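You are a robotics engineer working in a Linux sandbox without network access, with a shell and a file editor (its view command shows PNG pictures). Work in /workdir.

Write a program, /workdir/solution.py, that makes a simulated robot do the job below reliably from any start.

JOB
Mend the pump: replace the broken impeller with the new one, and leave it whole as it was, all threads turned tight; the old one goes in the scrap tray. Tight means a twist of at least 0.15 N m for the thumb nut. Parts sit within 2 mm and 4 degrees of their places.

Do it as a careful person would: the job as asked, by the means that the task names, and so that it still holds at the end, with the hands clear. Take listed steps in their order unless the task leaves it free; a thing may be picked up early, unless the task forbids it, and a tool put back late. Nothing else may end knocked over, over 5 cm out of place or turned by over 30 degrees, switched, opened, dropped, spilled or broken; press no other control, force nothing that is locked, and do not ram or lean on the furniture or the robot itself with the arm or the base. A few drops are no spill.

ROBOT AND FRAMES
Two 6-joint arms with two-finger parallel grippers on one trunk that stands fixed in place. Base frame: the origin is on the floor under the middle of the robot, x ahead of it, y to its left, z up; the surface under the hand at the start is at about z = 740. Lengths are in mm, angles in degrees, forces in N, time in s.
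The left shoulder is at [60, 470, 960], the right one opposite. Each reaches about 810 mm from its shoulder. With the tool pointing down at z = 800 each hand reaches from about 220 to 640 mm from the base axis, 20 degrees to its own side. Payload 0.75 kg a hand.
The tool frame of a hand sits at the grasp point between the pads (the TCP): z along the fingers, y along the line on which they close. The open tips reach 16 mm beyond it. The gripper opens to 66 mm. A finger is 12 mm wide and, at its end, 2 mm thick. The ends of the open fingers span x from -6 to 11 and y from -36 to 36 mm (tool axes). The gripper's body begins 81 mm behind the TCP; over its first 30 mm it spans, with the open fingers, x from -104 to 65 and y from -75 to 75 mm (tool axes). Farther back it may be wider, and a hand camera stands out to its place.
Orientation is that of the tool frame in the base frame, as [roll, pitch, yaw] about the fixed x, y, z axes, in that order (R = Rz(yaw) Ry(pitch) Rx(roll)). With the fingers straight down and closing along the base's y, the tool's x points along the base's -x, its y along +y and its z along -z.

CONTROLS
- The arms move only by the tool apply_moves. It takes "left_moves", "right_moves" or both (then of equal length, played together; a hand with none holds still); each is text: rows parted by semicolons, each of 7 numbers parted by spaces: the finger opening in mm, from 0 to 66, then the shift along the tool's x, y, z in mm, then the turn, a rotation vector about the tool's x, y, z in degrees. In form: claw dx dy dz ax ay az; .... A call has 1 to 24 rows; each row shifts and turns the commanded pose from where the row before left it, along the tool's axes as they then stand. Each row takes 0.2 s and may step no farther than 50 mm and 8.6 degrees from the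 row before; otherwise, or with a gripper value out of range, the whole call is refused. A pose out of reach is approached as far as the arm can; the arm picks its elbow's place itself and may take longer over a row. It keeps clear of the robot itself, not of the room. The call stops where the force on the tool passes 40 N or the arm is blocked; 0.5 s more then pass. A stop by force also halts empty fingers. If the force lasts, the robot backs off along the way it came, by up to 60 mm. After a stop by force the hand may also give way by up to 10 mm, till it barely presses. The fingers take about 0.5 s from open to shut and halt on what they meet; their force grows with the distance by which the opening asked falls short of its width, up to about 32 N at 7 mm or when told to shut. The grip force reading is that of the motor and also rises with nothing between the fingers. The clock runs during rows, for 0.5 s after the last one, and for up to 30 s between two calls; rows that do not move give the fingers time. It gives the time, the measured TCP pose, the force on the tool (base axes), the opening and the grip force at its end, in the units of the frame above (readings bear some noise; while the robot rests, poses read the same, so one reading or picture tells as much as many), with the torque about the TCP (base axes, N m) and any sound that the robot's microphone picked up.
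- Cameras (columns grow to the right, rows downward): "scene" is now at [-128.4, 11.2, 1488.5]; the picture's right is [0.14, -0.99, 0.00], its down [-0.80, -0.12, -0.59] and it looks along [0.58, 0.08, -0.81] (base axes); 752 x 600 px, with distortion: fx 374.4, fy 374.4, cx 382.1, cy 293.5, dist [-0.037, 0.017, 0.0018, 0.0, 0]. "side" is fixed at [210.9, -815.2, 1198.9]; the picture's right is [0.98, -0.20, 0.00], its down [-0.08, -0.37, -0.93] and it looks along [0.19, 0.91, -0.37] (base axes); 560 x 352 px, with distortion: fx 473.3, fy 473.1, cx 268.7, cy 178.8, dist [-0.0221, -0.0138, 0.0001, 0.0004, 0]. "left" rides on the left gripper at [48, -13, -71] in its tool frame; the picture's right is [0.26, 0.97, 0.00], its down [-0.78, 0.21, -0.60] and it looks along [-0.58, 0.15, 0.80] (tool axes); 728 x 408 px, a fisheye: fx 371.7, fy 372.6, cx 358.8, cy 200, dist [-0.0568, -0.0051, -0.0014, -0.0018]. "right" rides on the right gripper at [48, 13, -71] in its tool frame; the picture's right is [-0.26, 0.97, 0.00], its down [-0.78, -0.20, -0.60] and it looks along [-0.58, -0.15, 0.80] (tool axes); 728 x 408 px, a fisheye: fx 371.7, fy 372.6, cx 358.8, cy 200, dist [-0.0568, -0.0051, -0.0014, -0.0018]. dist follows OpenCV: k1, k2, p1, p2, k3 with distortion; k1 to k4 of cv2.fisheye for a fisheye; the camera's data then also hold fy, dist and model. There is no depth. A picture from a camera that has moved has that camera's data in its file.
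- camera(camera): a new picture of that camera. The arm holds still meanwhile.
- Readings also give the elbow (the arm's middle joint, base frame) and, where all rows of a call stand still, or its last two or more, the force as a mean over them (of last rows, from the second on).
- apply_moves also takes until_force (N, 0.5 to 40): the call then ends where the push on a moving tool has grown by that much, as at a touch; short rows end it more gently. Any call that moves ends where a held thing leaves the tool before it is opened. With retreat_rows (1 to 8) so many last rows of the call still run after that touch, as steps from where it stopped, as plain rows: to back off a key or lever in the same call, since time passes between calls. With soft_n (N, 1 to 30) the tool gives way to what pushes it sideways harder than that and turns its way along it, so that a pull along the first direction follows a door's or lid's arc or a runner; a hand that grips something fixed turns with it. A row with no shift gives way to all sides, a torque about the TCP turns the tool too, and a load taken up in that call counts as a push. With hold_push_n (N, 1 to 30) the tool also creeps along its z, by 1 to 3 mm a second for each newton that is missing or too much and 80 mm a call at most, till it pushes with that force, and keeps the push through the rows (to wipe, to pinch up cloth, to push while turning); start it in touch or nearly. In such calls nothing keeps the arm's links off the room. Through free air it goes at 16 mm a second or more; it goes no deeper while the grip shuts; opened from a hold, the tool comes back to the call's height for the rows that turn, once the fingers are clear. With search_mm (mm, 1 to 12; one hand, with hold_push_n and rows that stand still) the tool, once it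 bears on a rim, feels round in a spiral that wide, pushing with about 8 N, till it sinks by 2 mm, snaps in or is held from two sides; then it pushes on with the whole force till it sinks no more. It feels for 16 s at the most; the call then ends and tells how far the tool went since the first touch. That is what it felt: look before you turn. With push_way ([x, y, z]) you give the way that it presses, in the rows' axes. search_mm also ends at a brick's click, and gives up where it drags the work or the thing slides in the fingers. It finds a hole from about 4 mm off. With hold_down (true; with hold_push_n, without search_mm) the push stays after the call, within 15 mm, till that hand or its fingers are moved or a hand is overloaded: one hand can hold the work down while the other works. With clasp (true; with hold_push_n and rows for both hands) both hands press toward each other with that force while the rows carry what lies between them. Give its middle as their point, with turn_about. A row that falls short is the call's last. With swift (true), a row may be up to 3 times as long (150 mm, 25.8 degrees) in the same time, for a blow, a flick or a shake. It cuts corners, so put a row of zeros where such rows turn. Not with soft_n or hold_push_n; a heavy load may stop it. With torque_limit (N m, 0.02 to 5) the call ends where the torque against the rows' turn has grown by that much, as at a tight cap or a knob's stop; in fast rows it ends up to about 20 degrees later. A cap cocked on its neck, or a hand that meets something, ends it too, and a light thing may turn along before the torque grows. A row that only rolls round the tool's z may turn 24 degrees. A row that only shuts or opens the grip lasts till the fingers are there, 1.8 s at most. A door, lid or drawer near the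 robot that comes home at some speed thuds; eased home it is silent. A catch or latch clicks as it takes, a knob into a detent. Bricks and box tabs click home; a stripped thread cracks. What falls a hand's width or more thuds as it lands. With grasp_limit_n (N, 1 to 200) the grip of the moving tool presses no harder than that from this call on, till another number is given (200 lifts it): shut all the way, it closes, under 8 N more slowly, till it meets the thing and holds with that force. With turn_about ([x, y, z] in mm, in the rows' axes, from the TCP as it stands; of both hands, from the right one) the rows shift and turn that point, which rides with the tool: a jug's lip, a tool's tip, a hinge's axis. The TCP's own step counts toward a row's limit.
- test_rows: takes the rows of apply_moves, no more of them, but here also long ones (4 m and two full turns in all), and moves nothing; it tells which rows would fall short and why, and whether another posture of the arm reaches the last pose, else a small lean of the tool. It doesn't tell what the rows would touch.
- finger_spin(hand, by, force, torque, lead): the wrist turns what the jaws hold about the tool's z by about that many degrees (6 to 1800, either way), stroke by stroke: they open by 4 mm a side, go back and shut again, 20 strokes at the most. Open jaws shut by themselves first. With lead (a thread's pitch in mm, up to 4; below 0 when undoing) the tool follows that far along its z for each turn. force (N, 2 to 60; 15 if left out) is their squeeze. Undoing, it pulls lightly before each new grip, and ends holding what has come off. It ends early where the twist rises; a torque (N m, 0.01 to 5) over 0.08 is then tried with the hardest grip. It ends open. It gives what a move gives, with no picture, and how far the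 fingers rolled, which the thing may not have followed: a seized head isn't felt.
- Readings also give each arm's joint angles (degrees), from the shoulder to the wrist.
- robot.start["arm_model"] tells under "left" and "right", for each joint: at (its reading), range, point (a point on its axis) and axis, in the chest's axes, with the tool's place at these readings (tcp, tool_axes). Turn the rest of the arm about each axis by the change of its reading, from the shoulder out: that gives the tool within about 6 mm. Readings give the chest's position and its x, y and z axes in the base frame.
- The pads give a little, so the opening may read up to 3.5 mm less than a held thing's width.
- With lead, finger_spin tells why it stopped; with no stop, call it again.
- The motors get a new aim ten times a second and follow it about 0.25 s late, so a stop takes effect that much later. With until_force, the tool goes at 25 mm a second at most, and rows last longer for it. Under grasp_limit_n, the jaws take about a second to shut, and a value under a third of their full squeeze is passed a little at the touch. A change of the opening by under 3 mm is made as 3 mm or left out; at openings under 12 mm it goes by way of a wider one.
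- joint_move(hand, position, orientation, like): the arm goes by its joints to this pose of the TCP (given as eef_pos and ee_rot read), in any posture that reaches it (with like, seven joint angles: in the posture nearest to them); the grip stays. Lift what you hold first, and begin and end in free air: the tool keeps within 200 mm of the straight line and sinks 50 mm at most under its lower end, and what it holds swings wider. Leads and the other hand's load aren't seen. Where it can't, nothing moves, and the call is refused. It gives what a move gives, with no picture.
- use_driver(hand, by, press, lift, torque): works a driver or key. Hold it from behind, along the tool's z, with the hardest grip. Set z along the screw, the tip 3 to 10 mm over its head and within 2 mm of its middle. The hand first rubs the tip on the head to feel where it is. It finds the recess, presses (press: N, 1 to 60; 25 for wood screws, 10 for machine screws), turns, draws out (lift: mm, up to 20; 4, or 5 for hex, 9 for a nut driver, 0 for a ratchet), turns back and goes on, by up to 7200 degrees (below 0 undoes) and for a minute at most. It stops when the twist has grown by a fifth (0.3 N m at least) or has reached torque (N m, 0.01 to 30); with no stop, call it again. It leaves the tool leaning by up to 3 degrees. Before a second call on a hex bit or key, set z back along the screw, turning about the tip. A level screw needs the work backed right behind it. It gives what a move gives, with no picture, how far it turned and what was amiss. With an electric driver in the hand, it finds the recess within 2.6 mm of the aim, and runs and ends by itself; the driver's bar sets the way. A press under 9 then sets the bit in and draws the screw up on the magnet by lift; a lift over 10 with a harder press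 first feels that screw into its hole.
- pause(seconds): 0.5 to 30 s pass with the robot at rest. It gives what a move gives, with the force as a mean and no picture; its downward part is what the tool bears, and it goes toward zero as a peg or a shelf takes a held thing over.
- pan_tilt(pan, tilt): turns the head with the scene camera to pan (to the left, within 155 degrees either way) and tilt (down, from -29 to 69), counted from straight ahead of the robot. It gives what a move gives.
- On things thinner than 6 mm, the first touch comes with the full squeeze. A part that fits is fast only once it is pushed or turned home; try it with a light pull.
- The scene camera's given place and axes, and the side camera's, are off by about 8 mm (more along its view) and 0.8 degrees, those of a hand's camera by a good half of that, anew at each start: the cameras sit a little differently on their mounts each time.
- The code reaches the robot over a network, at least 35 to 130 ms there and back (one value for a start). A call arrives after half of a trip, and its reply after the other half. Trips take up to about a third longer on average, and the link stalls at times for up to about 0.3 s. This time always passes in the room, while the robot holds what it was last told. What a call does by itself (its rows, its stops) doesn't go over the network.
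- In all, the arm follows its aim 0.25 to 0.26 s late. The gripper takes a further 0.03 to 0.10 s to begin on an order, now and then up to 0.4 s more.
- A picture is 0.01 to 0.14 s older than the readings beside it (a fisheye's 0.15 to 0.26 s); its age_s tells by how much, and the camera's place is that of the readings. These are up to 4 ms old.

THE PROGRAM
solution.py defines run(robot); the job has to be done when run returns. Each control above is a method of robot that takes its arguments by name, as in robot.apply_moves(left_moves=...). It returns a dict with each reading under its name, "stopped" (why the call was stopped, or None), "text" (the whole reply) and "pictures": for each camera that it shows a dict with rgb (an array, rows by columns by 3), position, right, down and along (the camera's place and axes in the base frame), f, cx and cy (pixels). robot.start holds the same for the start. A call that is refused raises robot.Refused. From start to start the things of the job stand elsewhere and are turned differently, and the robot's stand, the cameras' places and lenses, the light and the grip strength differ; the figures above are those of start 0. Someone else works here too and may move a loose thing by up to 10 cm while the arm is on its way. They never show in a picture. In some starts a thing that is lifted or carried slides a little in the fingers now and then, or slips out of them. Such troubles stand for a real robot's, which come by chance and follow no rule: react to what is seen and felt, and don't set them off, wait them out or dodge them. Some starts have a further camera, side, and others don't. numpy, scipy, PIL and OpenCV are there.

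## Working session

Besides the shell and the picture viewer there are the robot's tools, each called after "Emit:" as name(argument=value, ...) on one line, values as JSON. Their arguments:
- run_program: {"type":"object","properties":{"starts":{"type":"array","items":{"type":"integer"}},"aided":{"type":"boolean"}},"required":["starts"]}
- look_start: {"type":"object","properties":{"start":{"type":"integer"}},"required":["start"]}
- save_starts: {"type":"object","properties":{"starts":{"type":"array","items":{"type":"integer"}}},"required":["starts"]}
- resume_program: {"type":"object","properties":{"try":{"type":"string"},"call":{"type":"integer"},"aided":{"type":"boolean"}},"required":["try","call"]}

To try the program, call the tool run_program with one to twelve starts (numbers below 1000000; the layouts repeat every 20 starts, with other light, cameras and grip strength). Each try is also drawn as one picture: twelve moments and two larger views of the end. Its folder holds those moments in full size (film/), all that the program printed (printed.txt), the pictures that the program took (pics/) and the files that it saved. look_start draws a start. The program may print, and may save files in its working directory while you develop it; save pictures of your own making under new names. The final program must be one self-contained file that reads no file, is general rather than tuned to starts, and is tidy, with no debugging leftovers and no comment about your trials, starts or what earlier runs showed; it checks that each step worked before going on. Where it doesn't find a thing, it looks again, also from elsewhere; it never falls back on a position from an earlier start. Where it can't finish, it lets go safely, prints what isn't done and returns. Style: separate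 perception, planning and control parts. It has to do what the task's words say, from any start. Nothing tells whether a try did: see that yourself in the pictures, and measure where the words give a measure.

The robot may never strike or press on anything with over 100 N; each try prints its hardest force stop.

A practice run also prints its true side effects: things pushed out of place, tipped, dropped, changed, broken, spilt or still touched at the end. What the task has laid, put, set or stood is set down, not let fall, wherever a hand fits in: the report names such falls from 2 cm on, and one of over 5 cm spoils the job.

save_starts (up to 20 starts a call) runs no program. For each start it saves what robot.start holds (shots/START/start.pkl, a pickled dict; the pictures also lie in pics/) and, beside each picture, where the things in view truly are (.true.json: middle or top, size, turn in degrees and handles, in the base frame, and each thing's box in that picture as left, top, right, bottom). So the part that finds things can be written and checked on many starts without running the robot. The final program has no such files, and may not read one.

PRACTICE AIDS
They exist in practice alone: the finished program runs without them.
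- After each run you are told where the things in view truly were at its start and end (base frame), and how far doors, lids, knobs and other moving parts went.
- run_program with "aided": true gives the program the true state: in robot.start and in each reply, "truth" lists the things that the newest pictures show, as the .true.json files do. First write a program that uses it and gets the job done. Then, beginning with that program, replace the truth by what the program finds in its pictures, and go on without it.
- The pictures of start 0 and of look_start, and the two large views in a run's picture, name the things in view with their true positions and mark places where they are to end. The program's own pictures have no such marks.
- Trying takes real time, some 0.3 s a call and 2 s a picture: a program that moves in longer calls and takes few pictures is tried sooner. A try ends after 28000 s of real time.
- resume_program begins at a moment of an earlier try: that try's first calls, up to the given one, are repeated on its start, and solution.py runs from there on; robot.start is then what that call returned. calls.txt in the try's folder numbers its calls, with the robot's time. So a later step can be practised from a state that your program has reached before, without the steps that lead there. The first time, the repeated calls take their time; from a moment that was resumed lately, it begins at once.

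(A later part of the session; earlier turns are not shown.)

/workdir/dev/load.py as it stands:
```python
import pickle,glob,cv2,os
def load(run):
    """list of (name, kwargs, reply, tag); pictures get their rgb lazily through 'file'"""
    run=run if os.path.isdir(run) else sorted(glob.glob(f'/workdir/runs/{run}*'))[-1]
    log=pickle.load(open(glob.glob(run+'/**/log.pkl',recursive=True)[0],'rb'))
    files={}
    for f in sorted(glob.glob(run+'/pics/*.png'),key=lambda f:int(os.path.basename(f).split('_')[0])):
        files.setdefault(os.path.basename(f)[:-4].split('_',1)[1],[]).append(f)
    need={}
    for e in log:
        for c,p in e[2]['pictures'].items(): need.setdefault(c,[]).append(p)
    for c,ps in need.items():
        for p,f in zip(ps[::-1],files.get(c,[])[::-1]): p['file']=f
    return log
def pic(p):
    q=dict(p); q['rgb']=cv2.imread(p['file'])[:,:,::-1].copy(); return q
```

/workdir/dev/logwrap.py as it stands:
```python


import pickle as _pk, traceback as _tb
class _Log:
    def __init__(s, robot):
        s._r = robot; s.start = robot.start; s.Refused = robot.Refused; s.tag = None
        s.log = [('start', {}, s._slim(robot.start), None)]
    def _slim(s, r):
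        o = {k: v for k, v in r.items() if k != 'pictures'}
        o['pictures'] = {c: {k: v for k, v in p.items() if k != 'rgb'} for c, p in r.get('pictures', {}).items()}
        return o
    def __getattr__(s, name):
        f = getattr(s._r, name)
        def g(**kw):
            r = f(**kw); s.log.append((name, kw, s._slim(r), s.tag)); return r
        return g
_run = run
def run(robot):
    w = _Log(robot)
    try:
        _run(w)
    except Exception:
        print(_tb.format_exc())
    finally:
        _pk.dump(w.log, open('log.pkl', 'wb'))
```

Emit:
run_program(starts=[0,1,8], aided=true)

```text
start 0: the program ran to its end; ended at 194 s after 213 calls; force stops 0; side effects: none; picture: runs/003_start0/film.png
truly, at the start (base frame, mm): pump motor middle [335.0, 4.0, 784.0], turned -74.0 degrees; pump cover middle [347.0, 5.0, 835.0], turned -74.0 degrees; new impeller middle [309.0, 265.0, 757.0], turned 24.0 degrees; thumb nut middle [385.0, 18.0, 831.0], turned -74.0 degrees; thumb nut middle [301.0, 43.0, 831.0], turned -74.0 degrees; thumb nut middle [327.0, -47.0, 831.0], turned -74.0 degrees; broken impeller middle [334.0, 5.0, 822.0], turned -74.0 degrees; scrap tray top [509.0, -221.0, 744.0], turned 78.0 degrees; brown parts board middle [379.0, 228.0, 749.0], turned -91.0 degrees; scrap tray middle [509.0, -221.0, 755.0], turned -102.0 degrees; folded work shorts middle [412.0, 537.0, 764.0], turned -89.0 degrees; folded work shorts middle [402.0, 532.0, 748.0], turned -91.0 degrees; blue work shorts middle [714.0, 286.0, 774.0], its own corners (two of the hem, then the upper outer ends) [[668.0, 296.0, 741.0], [677.0, 167.0, 741.0], [781.0, 168.0, 745.0], [807.0, 316.0, 742.0]], the middle of its top edge [734.0,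 211.0, 741.0], 18% lying open; black plug middle [310.0, -418.0, 770.0], turned -90.0 degrees; green plug middle [348.0, -418.0, 770.0], turned -90.0 degrees
truly, at the end (base frame, mm): pump motor middle [335.0, 4.0, 784.0], turned -74.0 degrees; pump cover middle [347.0, 5.0, 835.0], turned -74.0 degrees; new impeller middle [309.0, 265.0, 757.0], turned 24.0 degrees; thumb nut middle [385.0, 18.0, 831.0], turned -74.0 degrees; thumb nut middle [301.0, 43.0, 831.0], turned -74.0 degrees; thumb nut middle [327.0, -47.0, 831.0], turned -74.0 degrees; broken impeller middle [334.0, 5.0, 822.0], turned -74.0 degrees; scrap tray top [509.0, -221.0, 744.0], turned 78.0 degrees; black plug middle [310.0, -418.0, 770.0], turned -90.0 degrees; green plug middle [348.0, -418.0, 770.0], turned -90.0 degrees; brown plug middle [386.0, -418.0, 770.0], turned -90.0 degrees; blue plug middle [424.0, -418.0, 770.0], turned -90.0 degrees; brown parts board middle [379.0, 228.0, 749.0], turned -91.0 degrees; scrap tray middle [509.0, -221.0, 755.0], turned -102.0 degrees; folded work shorts middle [412.0, 537.0, 764.0], turned -89.0 degrees; folded work shorts middle [402.0, 532.0, 748.0], turned -91.0 degrees
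] gap 65.9 stop None []
left t 172.5 cmd [304.51  55.67 960.  ] err [ 1.09  1.83 -0.3 ] rot err [ 0.5  -0.05  0.05] F [-5.2  9.9 -2.5] gap 65.9 stop None []
left t 173.3 cmd [304.51  53.67 960.  ] err [ 1.79  2.43 -0.4 ] rot err [ 0.5  -0.05  0.15] F [-6.   9.3 -2.3] gap 65.9 stop None []
left t 174.1 cmd [304.51  51.67 960.  ] err [ 2.79  2.33 -0.6 ] rot err [ 0.41 -0.11  0.15] F [-5.1  9.8 -2.3] gap 65.9 stop None []
left t 174.8 cmd [304.51  55.67 960.  ] err [ 2.79 -1.07 -2.5 ] rot err [ 0.5  -0.05  0.15] F [ 3.7 -7.1  1.8] gap 65.9 stop None []
left t 175.6 cmd [304.51  55.67 961.  ] err [ 2.59 -0.77 -3.8 ] rot err [ 0.5  -0.05  0.15] F [ 4.7 -6.6  0. ] gap 65.9 stop None []
left t 176.4 cmd [304.51  55.67 962.  ] err [ 2.19 -0.07 -4.7 ] rot err [0.76 0.1  0.15] F [ 1.2 -1.4 -1.5] gap 65.9 stop None []
left t 177.2 cmd [304.51  55.67 963.  ] err [ 1.99  0.13 -5.6 ] rot err [0.76 0.1  0.15] F [ 3.7 -5.  -0.3] gap 65.9 stop None []
left t 178.0 cmd [304.51  55.67 964.  ] err [ 1.19  0.83 -6.5 ] rot err [1.01 0.25 0.15] F [-1.   1.9 -3.2] gap 65.9 stop None []
left t 178.8 cmd [304.51  55.67 966.  ] err [ 0.59  1.53 -8.4 ] rot err [1.27 0.4  0.15] F [ 0.4 -1.2 -2.3] gap 65.9 stop None []
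left t 179.6 cmd [304.51  55.67 968.  ] err [  0.39   2.23 -10.1 ] rot err [1.44 0.51 0.15] F [-1.4  0.9 -3.9] gap 65.9 stop None []
left t 180.3 cmd [304.51  55.67 966.  ] err [ 0.39  2.13 -7.8 ] rot err [1.36 0.45 0.15] F [-1.7  2.9 -3.8] gap 65.9 stop None []
left t 181.1 cmd [304.51  55.67 964.  ] err [ 0.89  1.03 -5.8 ] rot err [1.01 0.25 0.15] F [ 0.6 -0.8 -1.6] gap 65.9 stop None []
left t 181.9 cmd [304.51  55.67 962.  ] err [ 1.89 -0.47 -3.5 ] rot err [0.67 0.05 0.15] F [ 4.5 -7.3  1.5] gap 65.9 stop None []
left t 182.7 cmd [304.51  55.67 960.  ] err [ 2.19 -0.87 -2.4 ] rot err [ 0.5  -0.05  0.15] F [ 4.1 -6.1  0.6] gap 65.9 stop None []
left t 183.5 cmd [304.51  55.67 958.  ] err [ 2.29 -1.17 -0.7 ] rot err [ 0.41 -0.11  0.15] F [ 3.4 -4.9  2.2] gap 65.9 stop None []
left t 184.3 cmd [304.51  55.67 956.  ] err [ 2.29 -1.27 -0.1 ] rot err [ 0.32 -0.16  0.15] F [ 2.7 -4.4  2.2] gap 65.9 stop None []
left t 185.0 cmd [304.51  55.67 960.  ] err [ 1.39  0.03 -4.  ] rot err [ 0.72 -0.04  0.15] F [ 0.1 -1.  -0.6] gap 65.9 stop None []
   wait [ 1.39  0.03 -3.8 ]
   wait [ 1.29  0.03 -3.7 ]
   wait [ 1.29 -0.07 -3.6 ]
   wait [ 1.29 -0.07 -3.5 ]
left t 193.5 cmd [ 330.  330. 1000.] err [ 1.3 -2.  -0.9] rot err [-0.3 -0.1 -0.6] F [ 5.2 -3.8  1.1] gap 65.9 stop None []

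start 1: the program ran to its end; ended at 202 s after 213 calls; force stops 0; side effects: none; picture: runs/003_start1/film.png
truly, at the start (base frame, mm): pump motor middle [314.0, 7.0, 784.0], turned -73.0 degrees; pump cover middle [326.0, 8.0, 835.0], turned -73.0 degrees; new impeller middle [368.0, 306.0, 757.0], turned -99.0 degrees; thumb nut middle [364.0, 22.0, 831.0], turned -73.0 degrees; thumb nut middle [279.0, 45.0, 831.0], turned -73.0 degrees; thumb nut middle [307.0, -45.0, 831.0], turned -73.0 degrees; broken impeller middle [313.0, 7.0, 822.0], turned -73.0 degrees; scrap tray top [339.0, -194.0, 744.0], turned 95.0 degrees; scrap tray middle [339.0, -194.0, 755.0], turned -85.0 degrees; brown parts board middle [400.0, 240.0, 749.0], turned -90.0 degrees; green plug middle [348.0, -418.0, 770.0], turned -90.0 degrees; black plug middle [310.0, -418.0, 770.0], turned -90.0 degrees; brown plug middle [386.0, -418.0, 770.0], turned -90.0 degrees; pump leaflet middle [698.0, -79.0, 873.0], turned -90.0 degrees; blue plug middle [424.0, -418.0, 770.0], turned -90.0 degrees; folded work shorts middle [412.0, 537.0, 764.0], turned -89.0 degrees
truly, at the end (base frame, mm): pump motor middle [314.0, 7.0, 784.0], turned -73.0 degrees; pump cover middle [326.0, 8.0, 835.0], turned -73.0 degrees; new impeller middle [368.0, 306.0, 757.0], turned -99.0 degrees; thumb nut middle [364.0, 22.0, 831.0], turned -73.0 degrees; thumb nut middle [279.0, 45.0, 831.0], turned -73.0 degrees; thumb nut middle [307.0, -45.0, 831.0], turned -73.0 degrees; broken impeller middle [313.0, 7.0, 822.0], turned -73.0 degrees; scrap tray top [339.0, -194.0, 744.0], turned 95.0 degrees; black plug middle [310.0, -418.0, 770.0], turned -90.0 degrees; green plug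 middle [348.0, -418.0, 770.0], turned -90.0 degrees; brown plug middle [386.0, -418.0, 770.0], turned -90.0 degrees; blue plug middle [424.0, -418.0, 770.0], turned -90.0 degrees; brown parts board middle [400.0, 240.0, 749.0], turned -90.0 degrees; scrap tray middle [339.0, -194.0, 755.0], turned -85.0 degrees; folded work shorts middle [412.0, 537.0, 764.0], turned -89.0 degrees; folded work shorts middle [403.0, 532.0, 748.0], turned -91.0 degrees
top None []
left t 180.1 cmd [285.14  59.6  960.  ] err [ 0.46  3.2  -1.5 ] rot err [ 0.59 -0.25  0.05] F [-4.1  7.9 -2.1] gap 65.9 stop None []
left t 180.9 cmd [285.14  57.6  960.  ] err [ 1.66  3.3  -0.1 ] rot err [ 0.42 -0.34  0.05] F [-4.4  8.9 -0.7] gap 65.9 stop None []
left t 181.7 cmd [285.14  55.6  960.  ] err [ 2.16  3.1  -0.6 ] rot err [ 0.42 -0.34  0.05] F [-3.7  9.1 -2.5] gap 65.9 stop None []
left t 182.5 cmd [285.14  59.6  960.  ] err [ 2.06 -0.7  -1.5 ] rot err [ 0.5  -0.29  0.05] F [ 3.6 -5.7  2.6] gap 65.9 stop None []
left t 183.4 cmd [285.14  59.6  961.  ] err [ 1.96 -0.7  -2.7 ] rot err [ 0.5  -0.29  0.05] F [ 3.3 -6.1  1.8] gap 65.9 stop None []
left t 184.2 cmd [285.14  59.6  962.  ] err [ 1.76 -0.3  -3.7 ] rot err [ 0.59 -0.25  0.05] F [ 1.2 -1.7  0.3] gap 65.9 stop None []
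left t 185.0 cmd [285.14  59.6  963.  ] err [ 1.36 -0.   -4.7 ] rot err [ 0.68 -0.2   0.05] F [ 1.2 -2.6 -0.1] gap 65.9 stop None []
left t 185.8 cmd [285.14  59.6  964.  ] err [ 1.06  0.4  -5.6 ] rot err [ 0.85 -0.1   0.05] F [ 1.2 -2.2 -0.8] gap 65.9 stop None []
left t 186.7 cmd [285.14  59.6  966.  ] err [ 0.46  1.7  -7.6 ] rot err [1.2  0.09 0.05] F [-0.2  1.2 -2.9] gap 65.9 stop None []
left t 187.5 cmd [285.14  59.6  968.  ] err [ 0.26  2.2  -9.4 ] rot err [1.29 0.14 0.05] F [-0.6  1.  -3.2] gap 65.9 stop None []
left t 188.3 cmd [285.14  59.6  966.  ] err [ 0.26  2.   -7.1 ] rot err [1.29 0.14 0.05] F [-0.5  1.7 -1.3] gap 65.9 stop None []
left t 189.2 cmd [285.14  59.6  964.  ] err [ 0.96  1.   -4.9 ] rot err [ 1.03 -0.01  0.05] F [-0.3  0.5 -0.5] gap 65.9 stop None []
left t 190.0 cmd [285.14  59.6  962.  ] err [ 1.36 -0.3  -2.7 ] rot err [ 0.68 -0.2   0.05] F [ 0.6 -2.   0. ] gap 65.9 stop None []
left t 190.8 cmd [285.14  59.6  960.  ] err [ 1.76 -1.   -1.5 ] rot err [ 0.42 -0.34  0.05] F [ 3.6 -4.7  2.6] gap 65.9 stop None []
left t 191.6 cmd [285.14  59.6  958.  ] err [ 1.76 -0.6  -1.2 ] rot err [ 0.42 -0.34  0.05] F [ 2.8 -5.   1.8] gap 65.9 stop None []
left t 192.5 cmd [285.14  59.6  956.  ] err [ 1.56 -0.5  -1.  ] rot err [ 0.42 -0.34  0.05] F [ 2.6 -4.8  2.5] gap 65.9 stop None []
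left t 193.3 cmd [285.14  59.6  960.  ] err [ 0.66  1.1  -5.1 ] rot err [ 0.85 -0.1   0.05] F [-0.9  1.8 -1. ] gap 65.9 stop None []
   wait [ 0.66  1.   -4.8 ]
   wait [ 0.66  0.9  -4.6 ]
   wait [ 0.96  0.6  -4.4 ]
   wait [ 0.96  0.6  -4.2 ]
left t 202.0 cmd [ 330.  330. 1000.] err [ 0.9 -3.6 -0.6] rot err [-0.2 -0.2 -0.4] F [ 5.3 -2.8  0. ] gap 65.9 stop None []

start 8: the program ran to its end; ended at 206 s after 213 calls; force stops 0; side effects: none; picture: runs/003_start8/film.png
truly, at the start (base frame, mm): pump motor middle [331.0, -42.0, 784.0], turned -100.0 degrees; pump cover middle [342.0, -46.0, 835.0], turned -100.0 degrees; new impeller middle [361.0, 206.0, 757.0], turned -154.0 degrees; thumb nut middle [382.0, -51.0, 831.0], turned -100.0 degrees; thumb nut middle [317.0, 8.0, 831.0], turned -100.0 degrees; thumb nut middle [301.0, -85.0, 831.0], turned -100.0 degrees; broken impeller middle [330.0, -41.0, 822.0], turned -100.0 degrees; scrap tray top [386.0, -233.0, 744.0], turned 93.0 degrees; brown parts board middle [400.0, 190.0, 749.0], turned -90.0 degrees; scrap tray middle [386.0, -233.0, 755.0], turned -87.0 degrees; pump leaflet middle [693.0, -158.0, 873.0], turned -88.0 degrees; brown plug middle [386.0, -468.0, 770.0], turned -90.0 degrees; green plug middle [348.0, -468.0, 770.0], turned -90.0 degrees; blue plug middle [424.0, -468.0, 770.0], turned -90.0 degrees; black plug middle [310.0, -468.0, 770.0], turned -90.0 degrees; blue work shorts middle [714.0, 236.0, 774.0], its own corners (two of the hem, then the upper outer ends) [[668.0, 246.0, 741.0], [677.0, 117.0, 741.0], [781.0, 118.0, 745.0], [807.0, 266.0, 742.0]], the middle of its top edge [734.0, 161.0, 741.0], 18% lying open
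truly, at the end (base frame, mm): pump motor middle [331.0, -42.0, 784.0], turned -100.0 degrees; pump cover middle [342.0, -46.0, 835.0], turned -100.0 degrees; new impeller middle [361.0, 206.0, 757.0], turned -154.0 degrees; thumb nut middle [382.0, -51.0, 831.0], turned -100.0 degrees; thumb nut middle [317.0, 8.0, 831.0], turned -100.0 degrees; thumb nut middle [301.0, -85.0, 831.0], turned -100.0 degrees; broken impeller middle [330.0, -41.0, 822.0], turned -100.0 degrees; scrap tray top [386.0, -233.0, 744.0], turned 93.0 degrees; black plug middle [310.0, -468.0, 770.0], turned -90.0 degrees; green plug middle [348.0, -468.0, 770.0], turned -90.0 degrees; brown plug middle [386.0, -468.0, 770.0], turned -90.0 degrees; scrap tray middle [386.0, -233.0, 755.0], turned -87.0 degrees; blue plug middle [424.0, -468.0, 770.0], turned -90.0 degrees; brown parts board middle [400.0, 190.0, 749.0], turned -90.0 degrees; folded work shorts middle [412.0, 487.0, 764.0], turned -89.0 degrees; folded work shorts middle [402.0, 482.0, 748.0], turned -91.0 degrees
1 stop None []
left t 183.5 cmd [302.93  11.03 960.  ] err [0.77 1.87 0.3 ] rot err [ 0.32 -0.39  0.21] F [-7.1 10.4 -2.2] gap 66.1 stop None []
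left t 184.3 cmd [302.93   9.03 960.  ] err [1.87 1.87 0.3 ] rot err [ 0.41 -0.35  0.21] F [-5.  11.3 -3. ] gap 66.1 stop None []
left t 185.2 cmd [302.93   7.03 960.  ] err [2.37 2.27 0.3 ] rot err [ 0.32 -0.39  0.21] F [-5.6 10.8 -3.4] gap 66.1 stop None []
left t 186.0 cmd [302.93  11.03 960.  ] err [ 2.47 -2.03  0.1 ] rot err [ 0.23 -0.44  0.21] F [ 2.6 -6.   3. ] gap 66.1 stop None []
left t 186.8 cmd [302.93  11.03 961.  ] err [ 2.37 -1.93 -1.  ] rot err [ 0.32 -0.39  0.21] F [ 2.3 -5.9  1.7] gap 66.1 stop None []
left t 187.7 cmd [302.93  11.03 962.  ] err [ 2.27 -0.93 -3.3 ] rot err [ 0.5  -0.3   0.21] F [ 3.3 -5.5  1.7] gap 66.1 stop None []
left t 188.5 cmd [302.93  11.03 963.  ] err [ 2.07 -0.73 -4.3 ] rot err [ 0.59 -0.25  0.21] F [ 2.9 -4.9  0.6] gap 66.1 stop None []
left t 189.4 cmd [302.93  11.03 964.  ] err [ 1.77 -0.73 -5.4 ] rot err [ 0.68 -0.21  0.21] F [ 2.9 -5.9  0.1] gap 66.1 stop None []
left t 190.2 cmd [302.93  11.03 966.  ] err [ 0.87  0.67 -7.2 ] rot err [ 1.03 -0.02  0.2 ] F [-1.3  3.1 -3.7] gap 66.1 stop None []
left t 191.1 cmd [302.93  11.03 968.  ] err [ 0.77  1.57 -9.  ] rot err [1.29 0.12 0.2 ] F [-1.5  2.6 -4. ] gap 66.1 stop None []
left t 191.9 cmd [302.93  11.03 966.  ] err [ 1.07  0.57 -6.3 ] rot err [ 1.03 -0.02  0.2 ] F [ 0.9 -2.6  0.8] gap 66.1 stop None []
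left t 192.7 cmd [302.93  11.03 964.  ] err [ 1.77 -0.53 -4.1 ] rot err [ 0.68 -0.21  0.21] F [ 4.3 -8.6  2.1] gap 66.1 stop None []
left t 193.6 cmd [302.93  11.03 962.  ] err [ 1.77 -0.63 -2.8 ] rot err [ 0.5  -0.3   0.21] F [ 3.  -6.8  2. ] gap 66.1 stop None []
left t 194.4 cmd [302.93  11.03 960.  ] err [ 1.77 -0.73 -3.3 ] rot err [ 0.5  -0.3   0.21] F [ 3.7 -8.   2. ] gap 66.1 stop None []
left t 195.2 cmd [302.93  11.03 958.  ] err [ 2.17 -1.13 -1.7 ] rot err [ 0.41 -0.35  0.21] F [ 4.4 -7.8  2.1] gap 66.1 stop None []
left t 196.1 cmd [302.93  11.03 956.  ] err [ 1.97 -0.93 -1.8 ] rot err [ 0.41 -0.35  0.21] F [ 3.7 -7.   2.8] gap 66.1 stop None []
left t 197.0 cmd [302.93  11.03 960.  ] err [ 1.27  0.27 -5.7 ] rot err [ 0.76 -0.16  0.21] F [ 0.6 -1.2 -1.3] gap 66.1 stop None []
   wait [ 1.27  0.27 -5.5 ]
   wait [ 1.27  0.17 -5.3 ]
   wait [ 1.17  0.17 -5.  ]
   wait [ 1.17  0.17 -4.8 ]
left t 205.9 cmd [ 330.  330. 1000.] err [ 1.7 -1.5 -1.6] rot err [-0.5 -0.3 -0.5] F [ 6.2 -2.9  1.5] gap 66.1 stop None []
```

```bash
cd /workdir; ls runs runs/003*; grep -v "^ *$" runs/003*/printed.txt | cut -c1-170 | sed -n 10,84p
```

```text
runs:
002_start0
003_start0
003_start1
003_start8

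runs/003_start0:
calls.txt
film
film.png
log.pkl
pics
printed.txt
solution.py

runs/003_start1:
calls.txt
film
film.png
log.pkl
pics
printed.txt
solution.py

runs/003_start8:
calls.txt
film
film.png
log.pkl
pics
printed.txt
solution.py
runs/003_start0/printed.txt:right t 21.2 cmd [304.89 -47.9  960.  ] err [-0.89 -4.2  -0.9 ] rot err [-0.21  0.24 -0.68] F [-4.7 -8.5 -2.5] gap 65.8 stop None []
runs/003_start0/printed.txt:   after [-0.29 -3.3  -0.2 ]
runs/003_start0/printed.txt:right t 23.5 cmd [304.89 -47.9  900.  ] err [2.51 0.9  6.3 ] rot err [ 0.48 -0.17 -0.58] F [1.4 0.8 4.1] gap 65.8 stop None []
runs/003_start0/printed.txt:   after [2.31 0.9  5.1 ]
runs/003_start0/printed.txt:right t 25.5 cmd [324.96 -13.3  900.  ] err [-0.16 -3.2   0.7 ] rot err [-0.21  0.24 -0.58] F [ -6.7 -10.5  -0.5] gap 65.8 stop None []
runs/003_start0/printed.txt:   after [ 0.54 -2.2   1.  ]
runs/003_start0/printed.txt:right t 28.0 cmd [324.96 -13.3  900.  ] err [ 1.44 -0.6  -6.4 ] rot err [-0.99  0.69 -0.25] F [ 5.   8.7 -1.4] gap 65.8 stop None []
runs/003_start0/printed.txt:   after [ 0.94 -0.4  -6.3 ]
runs/003_start0/printed.txt:right t 30.4 cmd [335.   4. 900.] err [ 1.4 -1.4 -6.3] rot err [-0.86  0.5  -0.08] F [ 5.5  8.6 -2.3] gap 65.8 stop None []
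runs/003_start0/printed.txt:   after [ 1.9 -1.6 -6.2]
runs/003_start0/printed.txt:right t 33.7 cmd [345.27 -34.66 900.  ] err [-1.97 -0.94  0.8 ] rot err [-0.    0.   -0.38] F [ -6.5 -10.7  -1. ] gap 65.8 stop None []
runs/003_start0/printed.txt:   after [-1.77 -1.14  0.9 ]
runs/003_start0/printed.txt:right t 36.8 cmd [369.6  -16.07 900.  ] err [-3.2   0.27  1.  ] rot err [-0.04  0.14 -0.18] F [ -8.  -11.5  -1.6] gap 65.8 stop None []
runs/003_start0/printed.txt:   after [-3.1   0.17  1.  ]
runs/003_start0/printed.txt:right t 42.1 cmd [296.34  -6.27 900.  ] err [ 4.06 -1.93 -8.1 ] rot err [-0.93  0.37  0.23] F [ 5.   8.  -0.6] gap 65.8 stop None []
runs/003_start0/printed.txt:   after [ 3.56 -1.43 -8.2 ]
runs/003_start0/printed.txt:right t 45.1 cmd [300.4   24.07 900.  ] err [ 2.1  -3.17  0.7 ] rot err [-0.4   0.11  0.32] F [ -4.6 -10.   -1.5] gap 65.8 stop None []
runs/003_start0/printed.txt:   after [ 2.4  -2.17  0.5 ]
runs/003_start0/printed.txt:right t 49.4 cmd [284.82 -82.5  900.  ] err [-1.02  3.2  -4.7 ] rot err [-0.71  0.18 -0.08] F [ 4.   9.1 -1. ] gap 65.8 stop None []
runs/003_start0/printed.txt:right t 50.2 cmd [284.82 -82.5  870.  ] err [0.48 5.4  6.4 ] rot err [ 0.42 -0.47  0.02] F [0.6 1.5 3.5] gap 65.8 stop None []
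runs/003_start0/printed.txt:   after [0.58 5.4  5.9 ]
runs/003_start0/printed.txt:right t 52.2 cmd [284.82 -82.5  900.  ] err [ -3.22  -1.9  -10.1 ] rot err [-1.23  0.48  0.12] F [-1.6  0.3 -3.5] gap 65.8 stop None []
runs/003_start0/printed.txt:right t 53.4 cmd [289.84 -73.85 900.  ] err [-0.74  1.35 -4.3 ] rot err [-0.57  0.22  0.39] F [ 4.3  6.9 -0.3] gap 65.8 stop None []
runs/003_start0/printed.txt:right t 54.4 cmd [289.84 -73.85 850.  ] err [1.16 3.95 5.6 ] rot err [ 0.6  -0.56  0.35] F [0.8 1.1 1.9] gap 65.8 stop None []
runs/003_start0/printed.txt:   after [1.26 4.05 4.7 ]
runs/003_start0/printed.txt:right t 56.6 cmd [289.84 -73.85 900.  ] err [-2.34 -2.35 -9.8 ] rot err [-0.96  0.34  0.35] F [ 0.1 -0.8 -4.9] gap 65.8 stop None []
runs/003_start0/printed.txt:right t 57.8 cmd [304.89 -47.9  960.  ] err [-2.19 -0.5   0.9 ] rot err [ 0.21 -0.24  0.22] F [-4.8 -8.  -1. ] gap 65.8 stop None []
runs/003_start0/printed.txt:   after [-2.09 -0.1   1.9 ]
runs/003_start0/printed.txt:right t 59.9 cmd [305.89 -47.9  960.  ] err [-2.99  0.1   1.5 ] rot err [ 0.09 -0.05  0.32] F [-5.6 -9.2 -2.5] gap 65.8 stop None []
runs/003_start0/printed.txt:right t 60.6 cmd [306.89 -47.9  960.  ] err [-2.69 -0.7   1.3 ] rot err [ 0.09 -0.05  0.22] F [-5.4 -8.3 -1.4] gap 65.8 stop None []
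runs/003_start0/printed.txt:right t 61.4 cmd [307.89 -47.9  960.  ] err [-3.49 -0.7   0.9 ] rot err [ 0.09 -0.05  0.22] F [-6.1 -9.9 -2.1] gap 65.8 stop None []
runs/003_start0/printed.txt:right t 62.2 cmd [308.89 -47.9  960.  ] err [-3.19 -0.7   1.3 ] rot err [ 0.09 -0.05  0.22] F [-6.5 -9.6 -2.3] gap 65.8 stop None []
runs/003_start0/printed.txt:right t 63.0 cmd [310.89 -47.9  960.  ] err [-2.89 -0.3   0.8 ] rot err [ 0.09 -0.05  0.22] F [-6.3 -9.3 -2.6] gap 65.8 stop None []
runs/003_start0/printed.txt:right t 63.8 cmd [312.89 -47.9  960.  ] err [-2.09 -1.1   1.4 ] rot err [ 0.09 -0.05  0.12] F [-6.  -9.1 -2.2] gap 65.8 stop None []
runs/003_start0/printed.txt:right t 64.6 cmd [310.89 -47.9  960.  ] err [ 0.21 -0.8   1.5 ] rot err [ 0.17 -0.1   0.12] F [-2.1 -1.6 -0.6] gap 65.8 stop None []
runs/003_start0/printed.txt:right t 65.5 cmd [308.89 -47.9  960.  ] err [ 2.51 -0.4   1.5 ] rot err [ 0.26 -0.15  0.12] F [1.4 1.1 2.3] gap 65.8 stop None []
runs/003_start0/printed.txt:right t 66.3 cmd [306.89 -47.9  960.  ] err [ 4.61 -0.2   1.2 ] rot err [ 0.26 -0.15  0.12] F [3.1 5.1 1.8] gap 65.8 stop None []
runs/003_start0/printed.txt:right t 67.1 cmd [304.89 -47.9  960.  ] err [ 4.61 -0.7  -1.5 ] rot err [ 0.09 -0.05  0.12] F [5.2 6.8 2. ] gap 65.8 stop None []
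runs/003_start0/printed.txt:right t 67.9 cmd [302.89 -47.9  960.  ] err [ 4.61 -1.   -3.6 ] rot err [-0.17  0.1   0.12] F [4.9 8.5 0.6] gap 65.8 stop None []
runs/003_start0/printed.txt:right t 68.7 cmd [300.89 -47.9  960.  ] err [ 4.31 -0.5  -5.9 ] rot err [-0.35  0.2   0.12] F [5.5 8.  0. ] gap 65.8 stop None []
runs/003_start0/printed.txt:right t 69.4 cmd [304.89 -47.9  960.  ] err [-0.39 -1.1  -5.6 ] rot err [-0.52  0.3   0.12] F [-2.  -4.1 -2.7] gap 65.8 stop None []
runs/003_start0/printed.txt:right t 70.2 cmd [304.89 -46.9  960.  ] err [-0.29 -2.1  -4.8 ] rot err [-0.43  0.25  0.12] F [-2.5 -5.  -3.3] gap 65.8 stop None []
runs/003_start0/printed.txt:right t 71.0 cmd [304.89 -45.9  960.  ] err [-0.09 -2.7  -3.9 ] rot err [-0.35  0.2   0.12] F [-3.5 -6.5 -2.5] gap 65.8 stop None []
runs/003_start0/printed.txt:right t 71.8 cmd [304.89 -44.9  960.  ] err [ 0.41 -3.1  -2.9 ] rot err [-0.26  0.15  0.12] F [-4.  -7.  -2.4] gap 65.8 stop None []
runs/003_start0/printed.txt:right t 72.6 cmd [304.89 -43.9  960.  ] err [ 0.91 -3.1  -0.7 ] rot err [-0.09  0.05  0.22] F [-5.  -8.9 -2.7] gap 65.8 stop None []
runs/003_start0/printed.txt:right t 73.4 cmd [304.89 -41.9  960.  ] err [ 2.11 -3.    0.3 ] rot err [-0.   -0.    0.22] F [ -5.2 -10.5  -3.2] gap 65.8 stop None []
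runs/003_start0/printed.txt:right t 74.1 cmd [304.89 -39.9  960.  ] err [ 2.71 -3.6   0.7 ] rot err [-0.   -0.    0.12] F [ -4.8 -10.1  -3.4] gap 65.8 stop None []
runs/003_start0/printed.txt:right t 74.9 cmd [304.89 -41.9  960.  ] err [ 2.71 -1.5   0.7 ] rot err [ 0.09 -0.05  0.12] F [-1.2 -1.1  0.1] gap 65.8 stop None []
runs/003_start0/printed.txt:right t 75.7 cmd [304.89 -43.9  960.  ] err [ 2.71  0.5  -0.4 ] rot err [ 0.09 -0.05  0.12] F [4.2 7.  2.3] gap 65.8 stop None []
runs/003_start0/printed.txt:right t 76.5 cmd [304.89 -45.9  960.  ] err [ 1.91  1.2  -3.3 ] rot err [-0.26  0.15  0.12] F [5.1 8.6 1.9] gap 65.8 stop None []
runs/003_start0/printed.txt:right t 77.3 cmd [304.89 -47.9  960.  ] err [ 1.41  2.4  -5.4 ] rot err [-0.35  0.2   0.12] F [ 5.9 10.1  0.6] gap 65.8 stop None []
runs/003_start0/printed.txt:right t 78.1 cmd [304.89 -49.9  960.  ] err [ 0.41  2.6  -6.1 ] rot err [-0.43  0.25  0.12] F [ 6.5 10.4  1.1] gap 65.8 stop None []
runs/003_start0/printed.txt:right t 78.9 cmd [304.89 -51.9  960.  ] err [-0.59  2.7  -6.4 ] rot err [-0.43  0.25  0.12] F [ 6.4 10.8  1.4] gap 65.8 stop None []
runs/003_start0/printed.txt:right t 79.6 cmd [304.89 -47.9  960.  ] err [-0.99 -1.8  -5.5 ] rot err [-0.61  0.35  0.22] F [-3.  -4.2 -3.7] gap 65.8 stop None []
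runs/003_start0/printed.txt:right t 80.5 cmd [304.89 -47.9  961.  ] err [-0.39 -1.   -4.2 ] rot err [-0.43  0.25  0.22] F [-2.5 -4.  -3.8] gap 65.8 stop None []
runs/003_start0/printed.txt:right t 81.3 cmd [304.89 -47.9  962.  ] err [-0.39 -1.   -5.  ] rot err [-0.43  0.25  0.22] F [-2.8 -3.5 -2.4] gap 65.8 stop None []
runs/003_start0/printed.txt:right t 82.1 cmd [304.89 -47.9  963.  ] err [-0.49 -1.5  -5.3 ] rot err [-0.52  0.3   0.22] F [-2.3 -4.1 -2.5] gap 65.8 stop None []
runs/003_start0/printed.txt:right t 82.9 cmd [304.89 -47.9  964.  ] err [-0.69 -1.9  -6.  ] rot err [-0.69  0.4   0.22] F [-2.5 -3.4 -2.8] gap 65.8 stop None []
runs/003_start0/printed.txt:right t 83.7 cmd [304.89 -47.9  966.  ] err [-0.79 -1.8  -6.6 ] rot err [-0.69  0.4   0.22] F [-2.1 -4.6 -3.4] gap 65.8 stop None []
runs/003_start0/printed.txt:right t 84.5 cmd [304.89 -47.9  968.  ] err [-0.69 -1.7  -6.6 ] rot err [-0.69  0.4   0.22] F [-2.2 -5.  -4.1] gap 65.8 stop None []
runs/003_start0/printed.txt:right t 85.3 cmd [304.89 -47.9  966.  ] err [-0.09 -0.4  -3.5 ] rot err [-0.43  0.25  0.22] F [ 0.2  0.5 -0.3] gap 65.8 stop None []
runs/003_start0/printed.txt:right t 86.1 cmd [304.89 -47.9  964.  ] err [ 0.51  0.3  -1.5 ] rot err [-0.17  0.1   0.12] F [-0.6 -1.6 -1.1] gap 65.8 stop None []
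runs/003_start0/printed.txt:right t 86.9 cmd [304.89 -47.9  962.  ] err [1.11 1.2  0.4 ] rot err [ 0.09 -0.05  0.12] F [0.7 1.7 0.8] gap 65.8 stop None []
runs/003_start0/printed.txt:right t 87.7 cmd [304.89 -47.9  960.  ] err [1.51 1.9  2.2 ] rot err [ 0.35 -0.2   0.12] F [3.  5.3 2.1] gap 65.8 stop None []
runs/003_start0/printed.txt:right t 88.5 cmd [304.89 -47.9  958.  ] err [1.71 1.9  2.2 ] rot err [ 0.35 -0.2   0.12] F [2.6 5.8 2. ] gap 65.8 stop None []
runs/003_start0/printed.txt:right t 89.3 cmd [304.89 -47.9  956.  ] err [1.21 1.4  1.9 ] rot err [ 0.35 -0.2   0.12] F [1.4 4.6 2.6] gap 65.8 stop None []
runs/003_start0/printed.txt:right t 90.0 cmd [304.89 -47.9  960.  ] err [ 0.31 -0.3  -2.2 ] rot err [-0.09  0.05  0.12] F [-1.7 -1.3 -0.8] gap 65.8 stop None []
runs/003_start0/printed.txt:   wait [ 0.31 -0.4  -2.  ]
runs/003_start0/printed.txt:   wait [ 0.41 -0.3  -1.9 ]
runs/003_start0/printed.txt:   wait [ 0.51 -0.2  -1.7 ]
runs/003_start0/printed.txt:   wait [ 0.61 -0.   -1.5 ]
runs/003_start0/printed.txt:right t 98.5 cmd [ 330. -330. 1000.] err [ 1.5  5.1 -0.4] rot err [0.6 0.  0.9] F [5.8 2.2 1.7] gap 65.8 stop None []
runs/003_start0/printed.txt:left t 99.3 cmd [ 330.  330. 1000.] err [ 0.2  0.4 -0.5] rot err [-0.3 -0.2  0.3] F [ 0.1 -0.4 -0.1] gap 66.0 stop None []
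runs/003_start0/printed.txt:left t 101.6 cmd [ 330.  330. 1000.] err [-0.3  0.6 -0.4] rot err [-0.2  0.  -0.1] F [-2.8  0.6 -1.4] gap 50.1 stop None []
runs/003_start0/printed.txt:left t 103.8 cmd [ 330.  330. 1000.] err [ 0.5 -0.2 -0.5] rot err [-0.5 -0.2 -0.1] F [ 2.1 -2.   0.7] gap 36.0 stop None []
```

```bash
cd /workdir
cat > dev/kin.py <<'E'
import numpy as np
from scipy.spatial.transform import Rotation as Rot
UP,FORE,HAND=305.9,300.0,199.75
def rz(a): c,s=np.cos(a),np.sin(a); return np.array([[c,-s,0],[s,c,0],[0,0,1.]])
def ry(a): c,s=np.cos(a),np.sin(a); return np.array([[c,0,s],[0,1,0],[-s,0,c]])
def sh(side): return np.array([60.,470. if side=='left' else -470.,960.])
def fk(q,side):
    R=rz(q[0])@ry(q[1]); p=sh(side)+R[:,2]*UP
    R=R@ry(q[2]); p=p+R[:,2]*FORE
    R=R@rz(q[3])@ry(q[4])@rz(q[5]); return p+R[:,2]*HAND,R
def ik(p,R,side):
    w=p-R[:,2]*HAND-sh(side); d=np.linalg.norm(w)
    q0=np.arctan2(w[1],w[0]); q2=np.arccos(np.clip((d*d-UP**2-FORE**2)/(2*UP*FORE),-1,1))
    q1=np.arctan2(np.hypot(w[0],w[1]),w[2])-np.arctan2(FORE*np.sin(q2),UP+FORE*np.cos(q2))
    M=(rz(q0)@ry(q1+q2)).T@R
    return np.array([q0,q1,q2,np.arctan2(M[1,2],M[0,2]),np.arccos(np.clip(M[2,2],-1,1)),np.arctan2(M[2,1],-M[2,0])])
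def rpy(r): return Rot.from_euler('xyz', r, degrees=True).as_matrix()
E
cat > /tmp/an.py <<'E'
import sys; sys.path.insert(0,'dev')
from kin import *; from load import *
import matplotlib
E
python3 -c "import matplotlib; print(matplotlib.__version__)"; cat > /tmp/an.py <<'E'
import sys; sys.path.insert(0,'dev')
from kin import *; from load import *
np.set_printoptions(precision=2,suppress=True,linewidth=200)
for run in ['003_start0','003_start1','003_start8']:
  log=load(run); st=log[0][2]
  for side in ['right','left']:
    cp=np.array(st[side+'_eef_pos']); cR=rpy(st[side+'_ee_rot'])
    if run=='003_start0': print(np.degrees(ik(cp,cR,side)),st[side+'_joint angles'])
    E=[];Q=[];C=[]
    for n,kw,r,_ in log[1:]:
        if n=='apply_moves' and side+'_moves' in kw:
            for row in kw[side+'_moves'].split(';'):
                v=np.array(row.split(),float); cp=cp+cR@v[1:4]; cR=cR@Rot.from_rotvec(v[4:],degrees=True).as_matrix()
            qc=ik(cp,cR,side); qm=ik(np.array(r[side+'_eef_pos']),rpy(r[side+'_ee_rot']),side)
            Q.append(np.degrees(qm)); C.append(np.degrees(qc))
    Q=np.array(Q);C=np.array(C); E=C-Q; dQ=np.diff(Q,axis=0,prepend=Q[:1])
    print(run,side)
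    for j in range(6):
        o=''
        for nm,m in (('big+',dQ[:,j]>1),('small+',(dQ[:,j]>0.12)&(dQ[:,j]<1)),('small-',(dQ[:,j]<-0.12)&(dQ[:,j]>-1)),('big-',dQ[:,j]<-1)):
            o+=' %s %5.2f±%.2f(%2d)'%(nm,E[m,j].mean(),E[m,j].std(),m.sum()) if m.sum() else ' '*22
        print('  j',j,o)
    if run=='003_start0' and side=='right':
        print(np.c_[C[-41:-1,:3]-C[-41,:3],C[-41:-1,4]-C[-41,4],Q[-41:-1,:3]-C[-41,:3],Q[-41:-1,4]-C[-41,4]][:28])
E
python3 /tmp/an.py
```

```text
[60.46 27.79 54.42  0.07 98.87 60.06] [60.5, 16.6, 0.0, 65.6, 0.1, 99.0, 60.0]
003_start0 right
  j 0  big+  0.32±0.10( 3) small+  0.50±0.02( 3) small- -0.23±0.05( 6) big- -0.30±0.12( 3)
  j 1  big+  0.37±0.17( 9) small+  0.47±0.09( 6) small- -0.70±0.49( 3) big- -0.94±0.22( 8)
  j 2  big+  0.69±0.27( 9) small+  0.42±0.25(11) small- -0.60±0.21(16) big- -0.66±0.29( 7)
  j 3                        small+ -0.26±0.29( 2) small- -0.06±0.34( 6)                      
  j 4  big+  0.15±0.28( 8) small+  0.20±0.09(17) small- -0.01±0.12(14) big- -0.40±0.34( 9)
  j 5  big+  0.64±0.01( 3) small+  0.41±0.29( 6) small- -0.03±0.17( 9) big- -0.49±0.05( 4)
[[ 0.    0.    0.    0.    0.24 -0.58  0.78 -0.49]
 [-0.1   0.11 -0.18  0.07  0.21 -0.31  0.22 -0.01]
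 [-0.2   0.22 -0.36  0.14  0.03 -0.32  0.27 -0.05]
 [-0.3   0.33 -0.54  0.21  0.01 -0.28  0.29 -0.11]
 [-0.4   0.44 -0.72  0.28 -0.12 -0.15  0.    0.05]
 [-0.61  0.66 -1.09  0.43 -0.33  0.19 -0.46  0.18]
 [-0.81  0.89 -1.46  0.57 -0.66  0.33 -0.81  0.38]
 [-0.61  0.66 -1.09  0.43 -0.67  0.34 -0.85  0.31]
 [-0.4   0.44 -0.72  0.28 -0.68  0.38 -0.91  0.23]
 [-0.2   0.22 -0.36  0.14 -0.68  0.43 -0.94  0.21]
 [ 0.    0.    0.    0.   -0.51  0.34 -0.28 -0.17]
 [ 0.2  -0.22  0.35 -0.14 -0.32  0.36  0.11 -0.26]
 [ 0.41 -0.43  0.71 -0.27 -0.06  0.42  0.45 -0.46]
 [-0.   -0.    0.   -0.   -0.02  0.38  0.47 -0.24]
 [ 0.06  0.19 -0.31  0.12 -0.03  0.29  0.46 -0.24]
 [ 0.12  0.38 -0.62  0.24 -0.03  0.28  0.3  -0.17]
 [ 0.18  0.57 -0.93  0.36 -0.05  0.34  0.   -0.04]
 [ 0.23  0.76 -1.24  0.49 -0.04  0.37 -0.47  0.2 ]
 [ 0.35  1.14 -1.88  0.74 -0.04  0.79 -1.36  0.57]
 [ 0.46  1.52 -2.52  0.99 -0.01  1.11 -1.97  0.86]
 [ 0.35  1.14 -1.88  0.74 -0.01  1.06 -1.87  0.72]
 [ 0.23  0.76 -1.24  0.49 -0.01  1.08 -1.71  0.53]
 [ 0.12  0.38 -0.62  0.24 -0.    1.14 -1.24  0.4 ]
 [-0.   -0.    0.   -0.   -0.    1.07 -0.72  0.05]
 [-0.12 -0.37  0.61 -0.24 -0.    0.72 -0.01 -0.21]
 [-0.24 -0.74  1.22 -0.47 -0.02  0.27  0.8  -0.56]
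 [-0.   -0.    0.   -0.   -0.    0.25  0.65 -0.2 ]
 [-0.   -0.03 -0.15  0.17 -0.02  0.24  0.22  0.04]]
[-40.57  19.18  76.99   0.04  85.18 -40.47] [40.6, 7.9, 0.0, 88.2, 0.0, 85.1, 40.5]
003_start0 left
  j 0  big+  0.29±0.15( 3) small+  0.20±0.28( 3) small- -0.28±0.01( 3) big- -0.12±0.10( 3)
  j 1  big+  0.23±0.21( 8) small+  0.04±0.19( 8) small- -1.13±0.59( 6) big- -1.05±0.35( 7)
  j 2  big+  0.83±0.31( 9) small+  0.84±0.34(14) small-  0.02±0.37(11) big- -0.40±0.44( 8)
  j 3                        small+ -0.71±0.24( 4) small- -0.11±0.33( 7)                      
  j 4  big+  0.10±0.44( 8) small+ -0.17±0.27(17) small- -0.31±0.37(17) big- -0.43±0.40( 9)
  j 5  big+  0.46±0.24( 3) small+  0.30±0.28( 8) small-  0.30±0.42( 5) big- -0.18±0.31( 4)
003_start1 right
  j 0  big+  0.21±0.08( 3) small+  0.19±0.14( 3) small- -0.25±0.19( 4) big- -0.07±0.07( 3)
  j 1  big+  0.64±0.25( 8) small+  0.67±0.10( 7) small- -0.55±0.44( 6) big- -0.73±0.19( 6)
  j 2  big+  0.37±0.11( 9) small+  0.20±0.35(10) small- -0.73±0.12(14) big- -0.90±0.40( 8)
  j 3                        small+ -0.02±0.35( 5) small-  0.33±0.25( 7)                      
  j 4  big+  0.34±0.30( 8) small+  0.28±0.07(13) small-  0.07±0.17(13) big- -0.11±0.19( 9)
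  j 5  big+  0.65±0.12( 3) small+ -0.12±0.52( 5) small-  0.00±0.21( 7) big- -0.38±0.16( 4)
003_start1 left
  j 0  big+  0.35±0.09( 3) small+  0.24±0.24( 6) small- -0.13±0.13( 5) big- -0.02±0.04( 3)
  j 1  big+  0.21±0.20( 9) small+  0.29±0.06( 5) small- -0.94±0.52( 4) big- -1.04±0.33( 7)
  j 2  big+  0.65±0.20( 9) small+  0.38±0.19(10) small- -0.54±0.11( 7) big- -0.53±0.34( 8)
  j 3                        small+ -0.63±0.40( 6) small- -0.29±0.31( 6)                      
  j 4  big+  0.12±0.33( 8) small+  0.02±0.09(12) small- -0.11±0.20(12) big- -0.47±0.42( 9)
  j 5  big+  0.42±0.15( 3) small+  0.34±0.16( 9) small-  0.28±0.46( 6) big- -0.03±0.16( 4)
003_start8 right
  j 0  big+  0.27±0.11( 3) small+  0.31±0.04( 3) small- -0.43±0.02( 3) big- -0.09±0.24( 3)
  j 1  big+  0.68±0.21( 9) small+  0.57±0.11( 4) small- -0.40±0.45( 5) big- -0.63±0.26( 7)
  j 2  big+  0.36±0.24( 9) small+  0.30±0.17(10) small- -0.74±0.16(12) big- -0.78±0.34( 8)
  j 3                        small+  0.05±0.30( 4) small-  0.51±0.28( 5)                      
  j 4  big+  0.25±0.20( 7) small+  0.19±0.12(14) small-  0.03±0.16(13) big- -0.36±0.18( 8)
  j 5  big+  0.49±0.34( 3) small+ -0.12±0.34( 6) small- -0.26±0.18(11) big- -0.51±0.10( 4)
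003_start8 left
  j 0  big+  0.08±0.19( 2) small+  0.27±0.20( 4) small- -0.13±0.02( 4) big-  0.01±0.04( 3)
  j 1  big+  0.21±0.35( 8) small+  0.14±0.11( 7) small- -0.86±0.73( 6) big- -0.99±0.37( 7)
  j 2  big+  0.70±0.37(10) small+  0.74±0.38(12) small- -0.17±0.28( 8) big- -0.26±0.55(10)
  j 3                        small+ -0.48±0.41( 6) small- -0.09±0.42( 5)                      
  j 4  big+ -0.09±0.45( 9) small+ -0.14±0.18(13) small- -0.32±0.11(12) big- -0.47±0.53( 9)
  j 5  big+  0.47±0.06( 3) small+  0.31±0.23( 4) small-  0.23±0.20( 6) big- -0.30±0.31( 4)Traceback (most recent call last):
  File "<string>", line 1, in <module>
    import matplotlib; print(matplotlib.__version__)
    ^^^^^^^^^^^^^^^^^
ModuleNotFoundError: No module named 'matplotlib'
```

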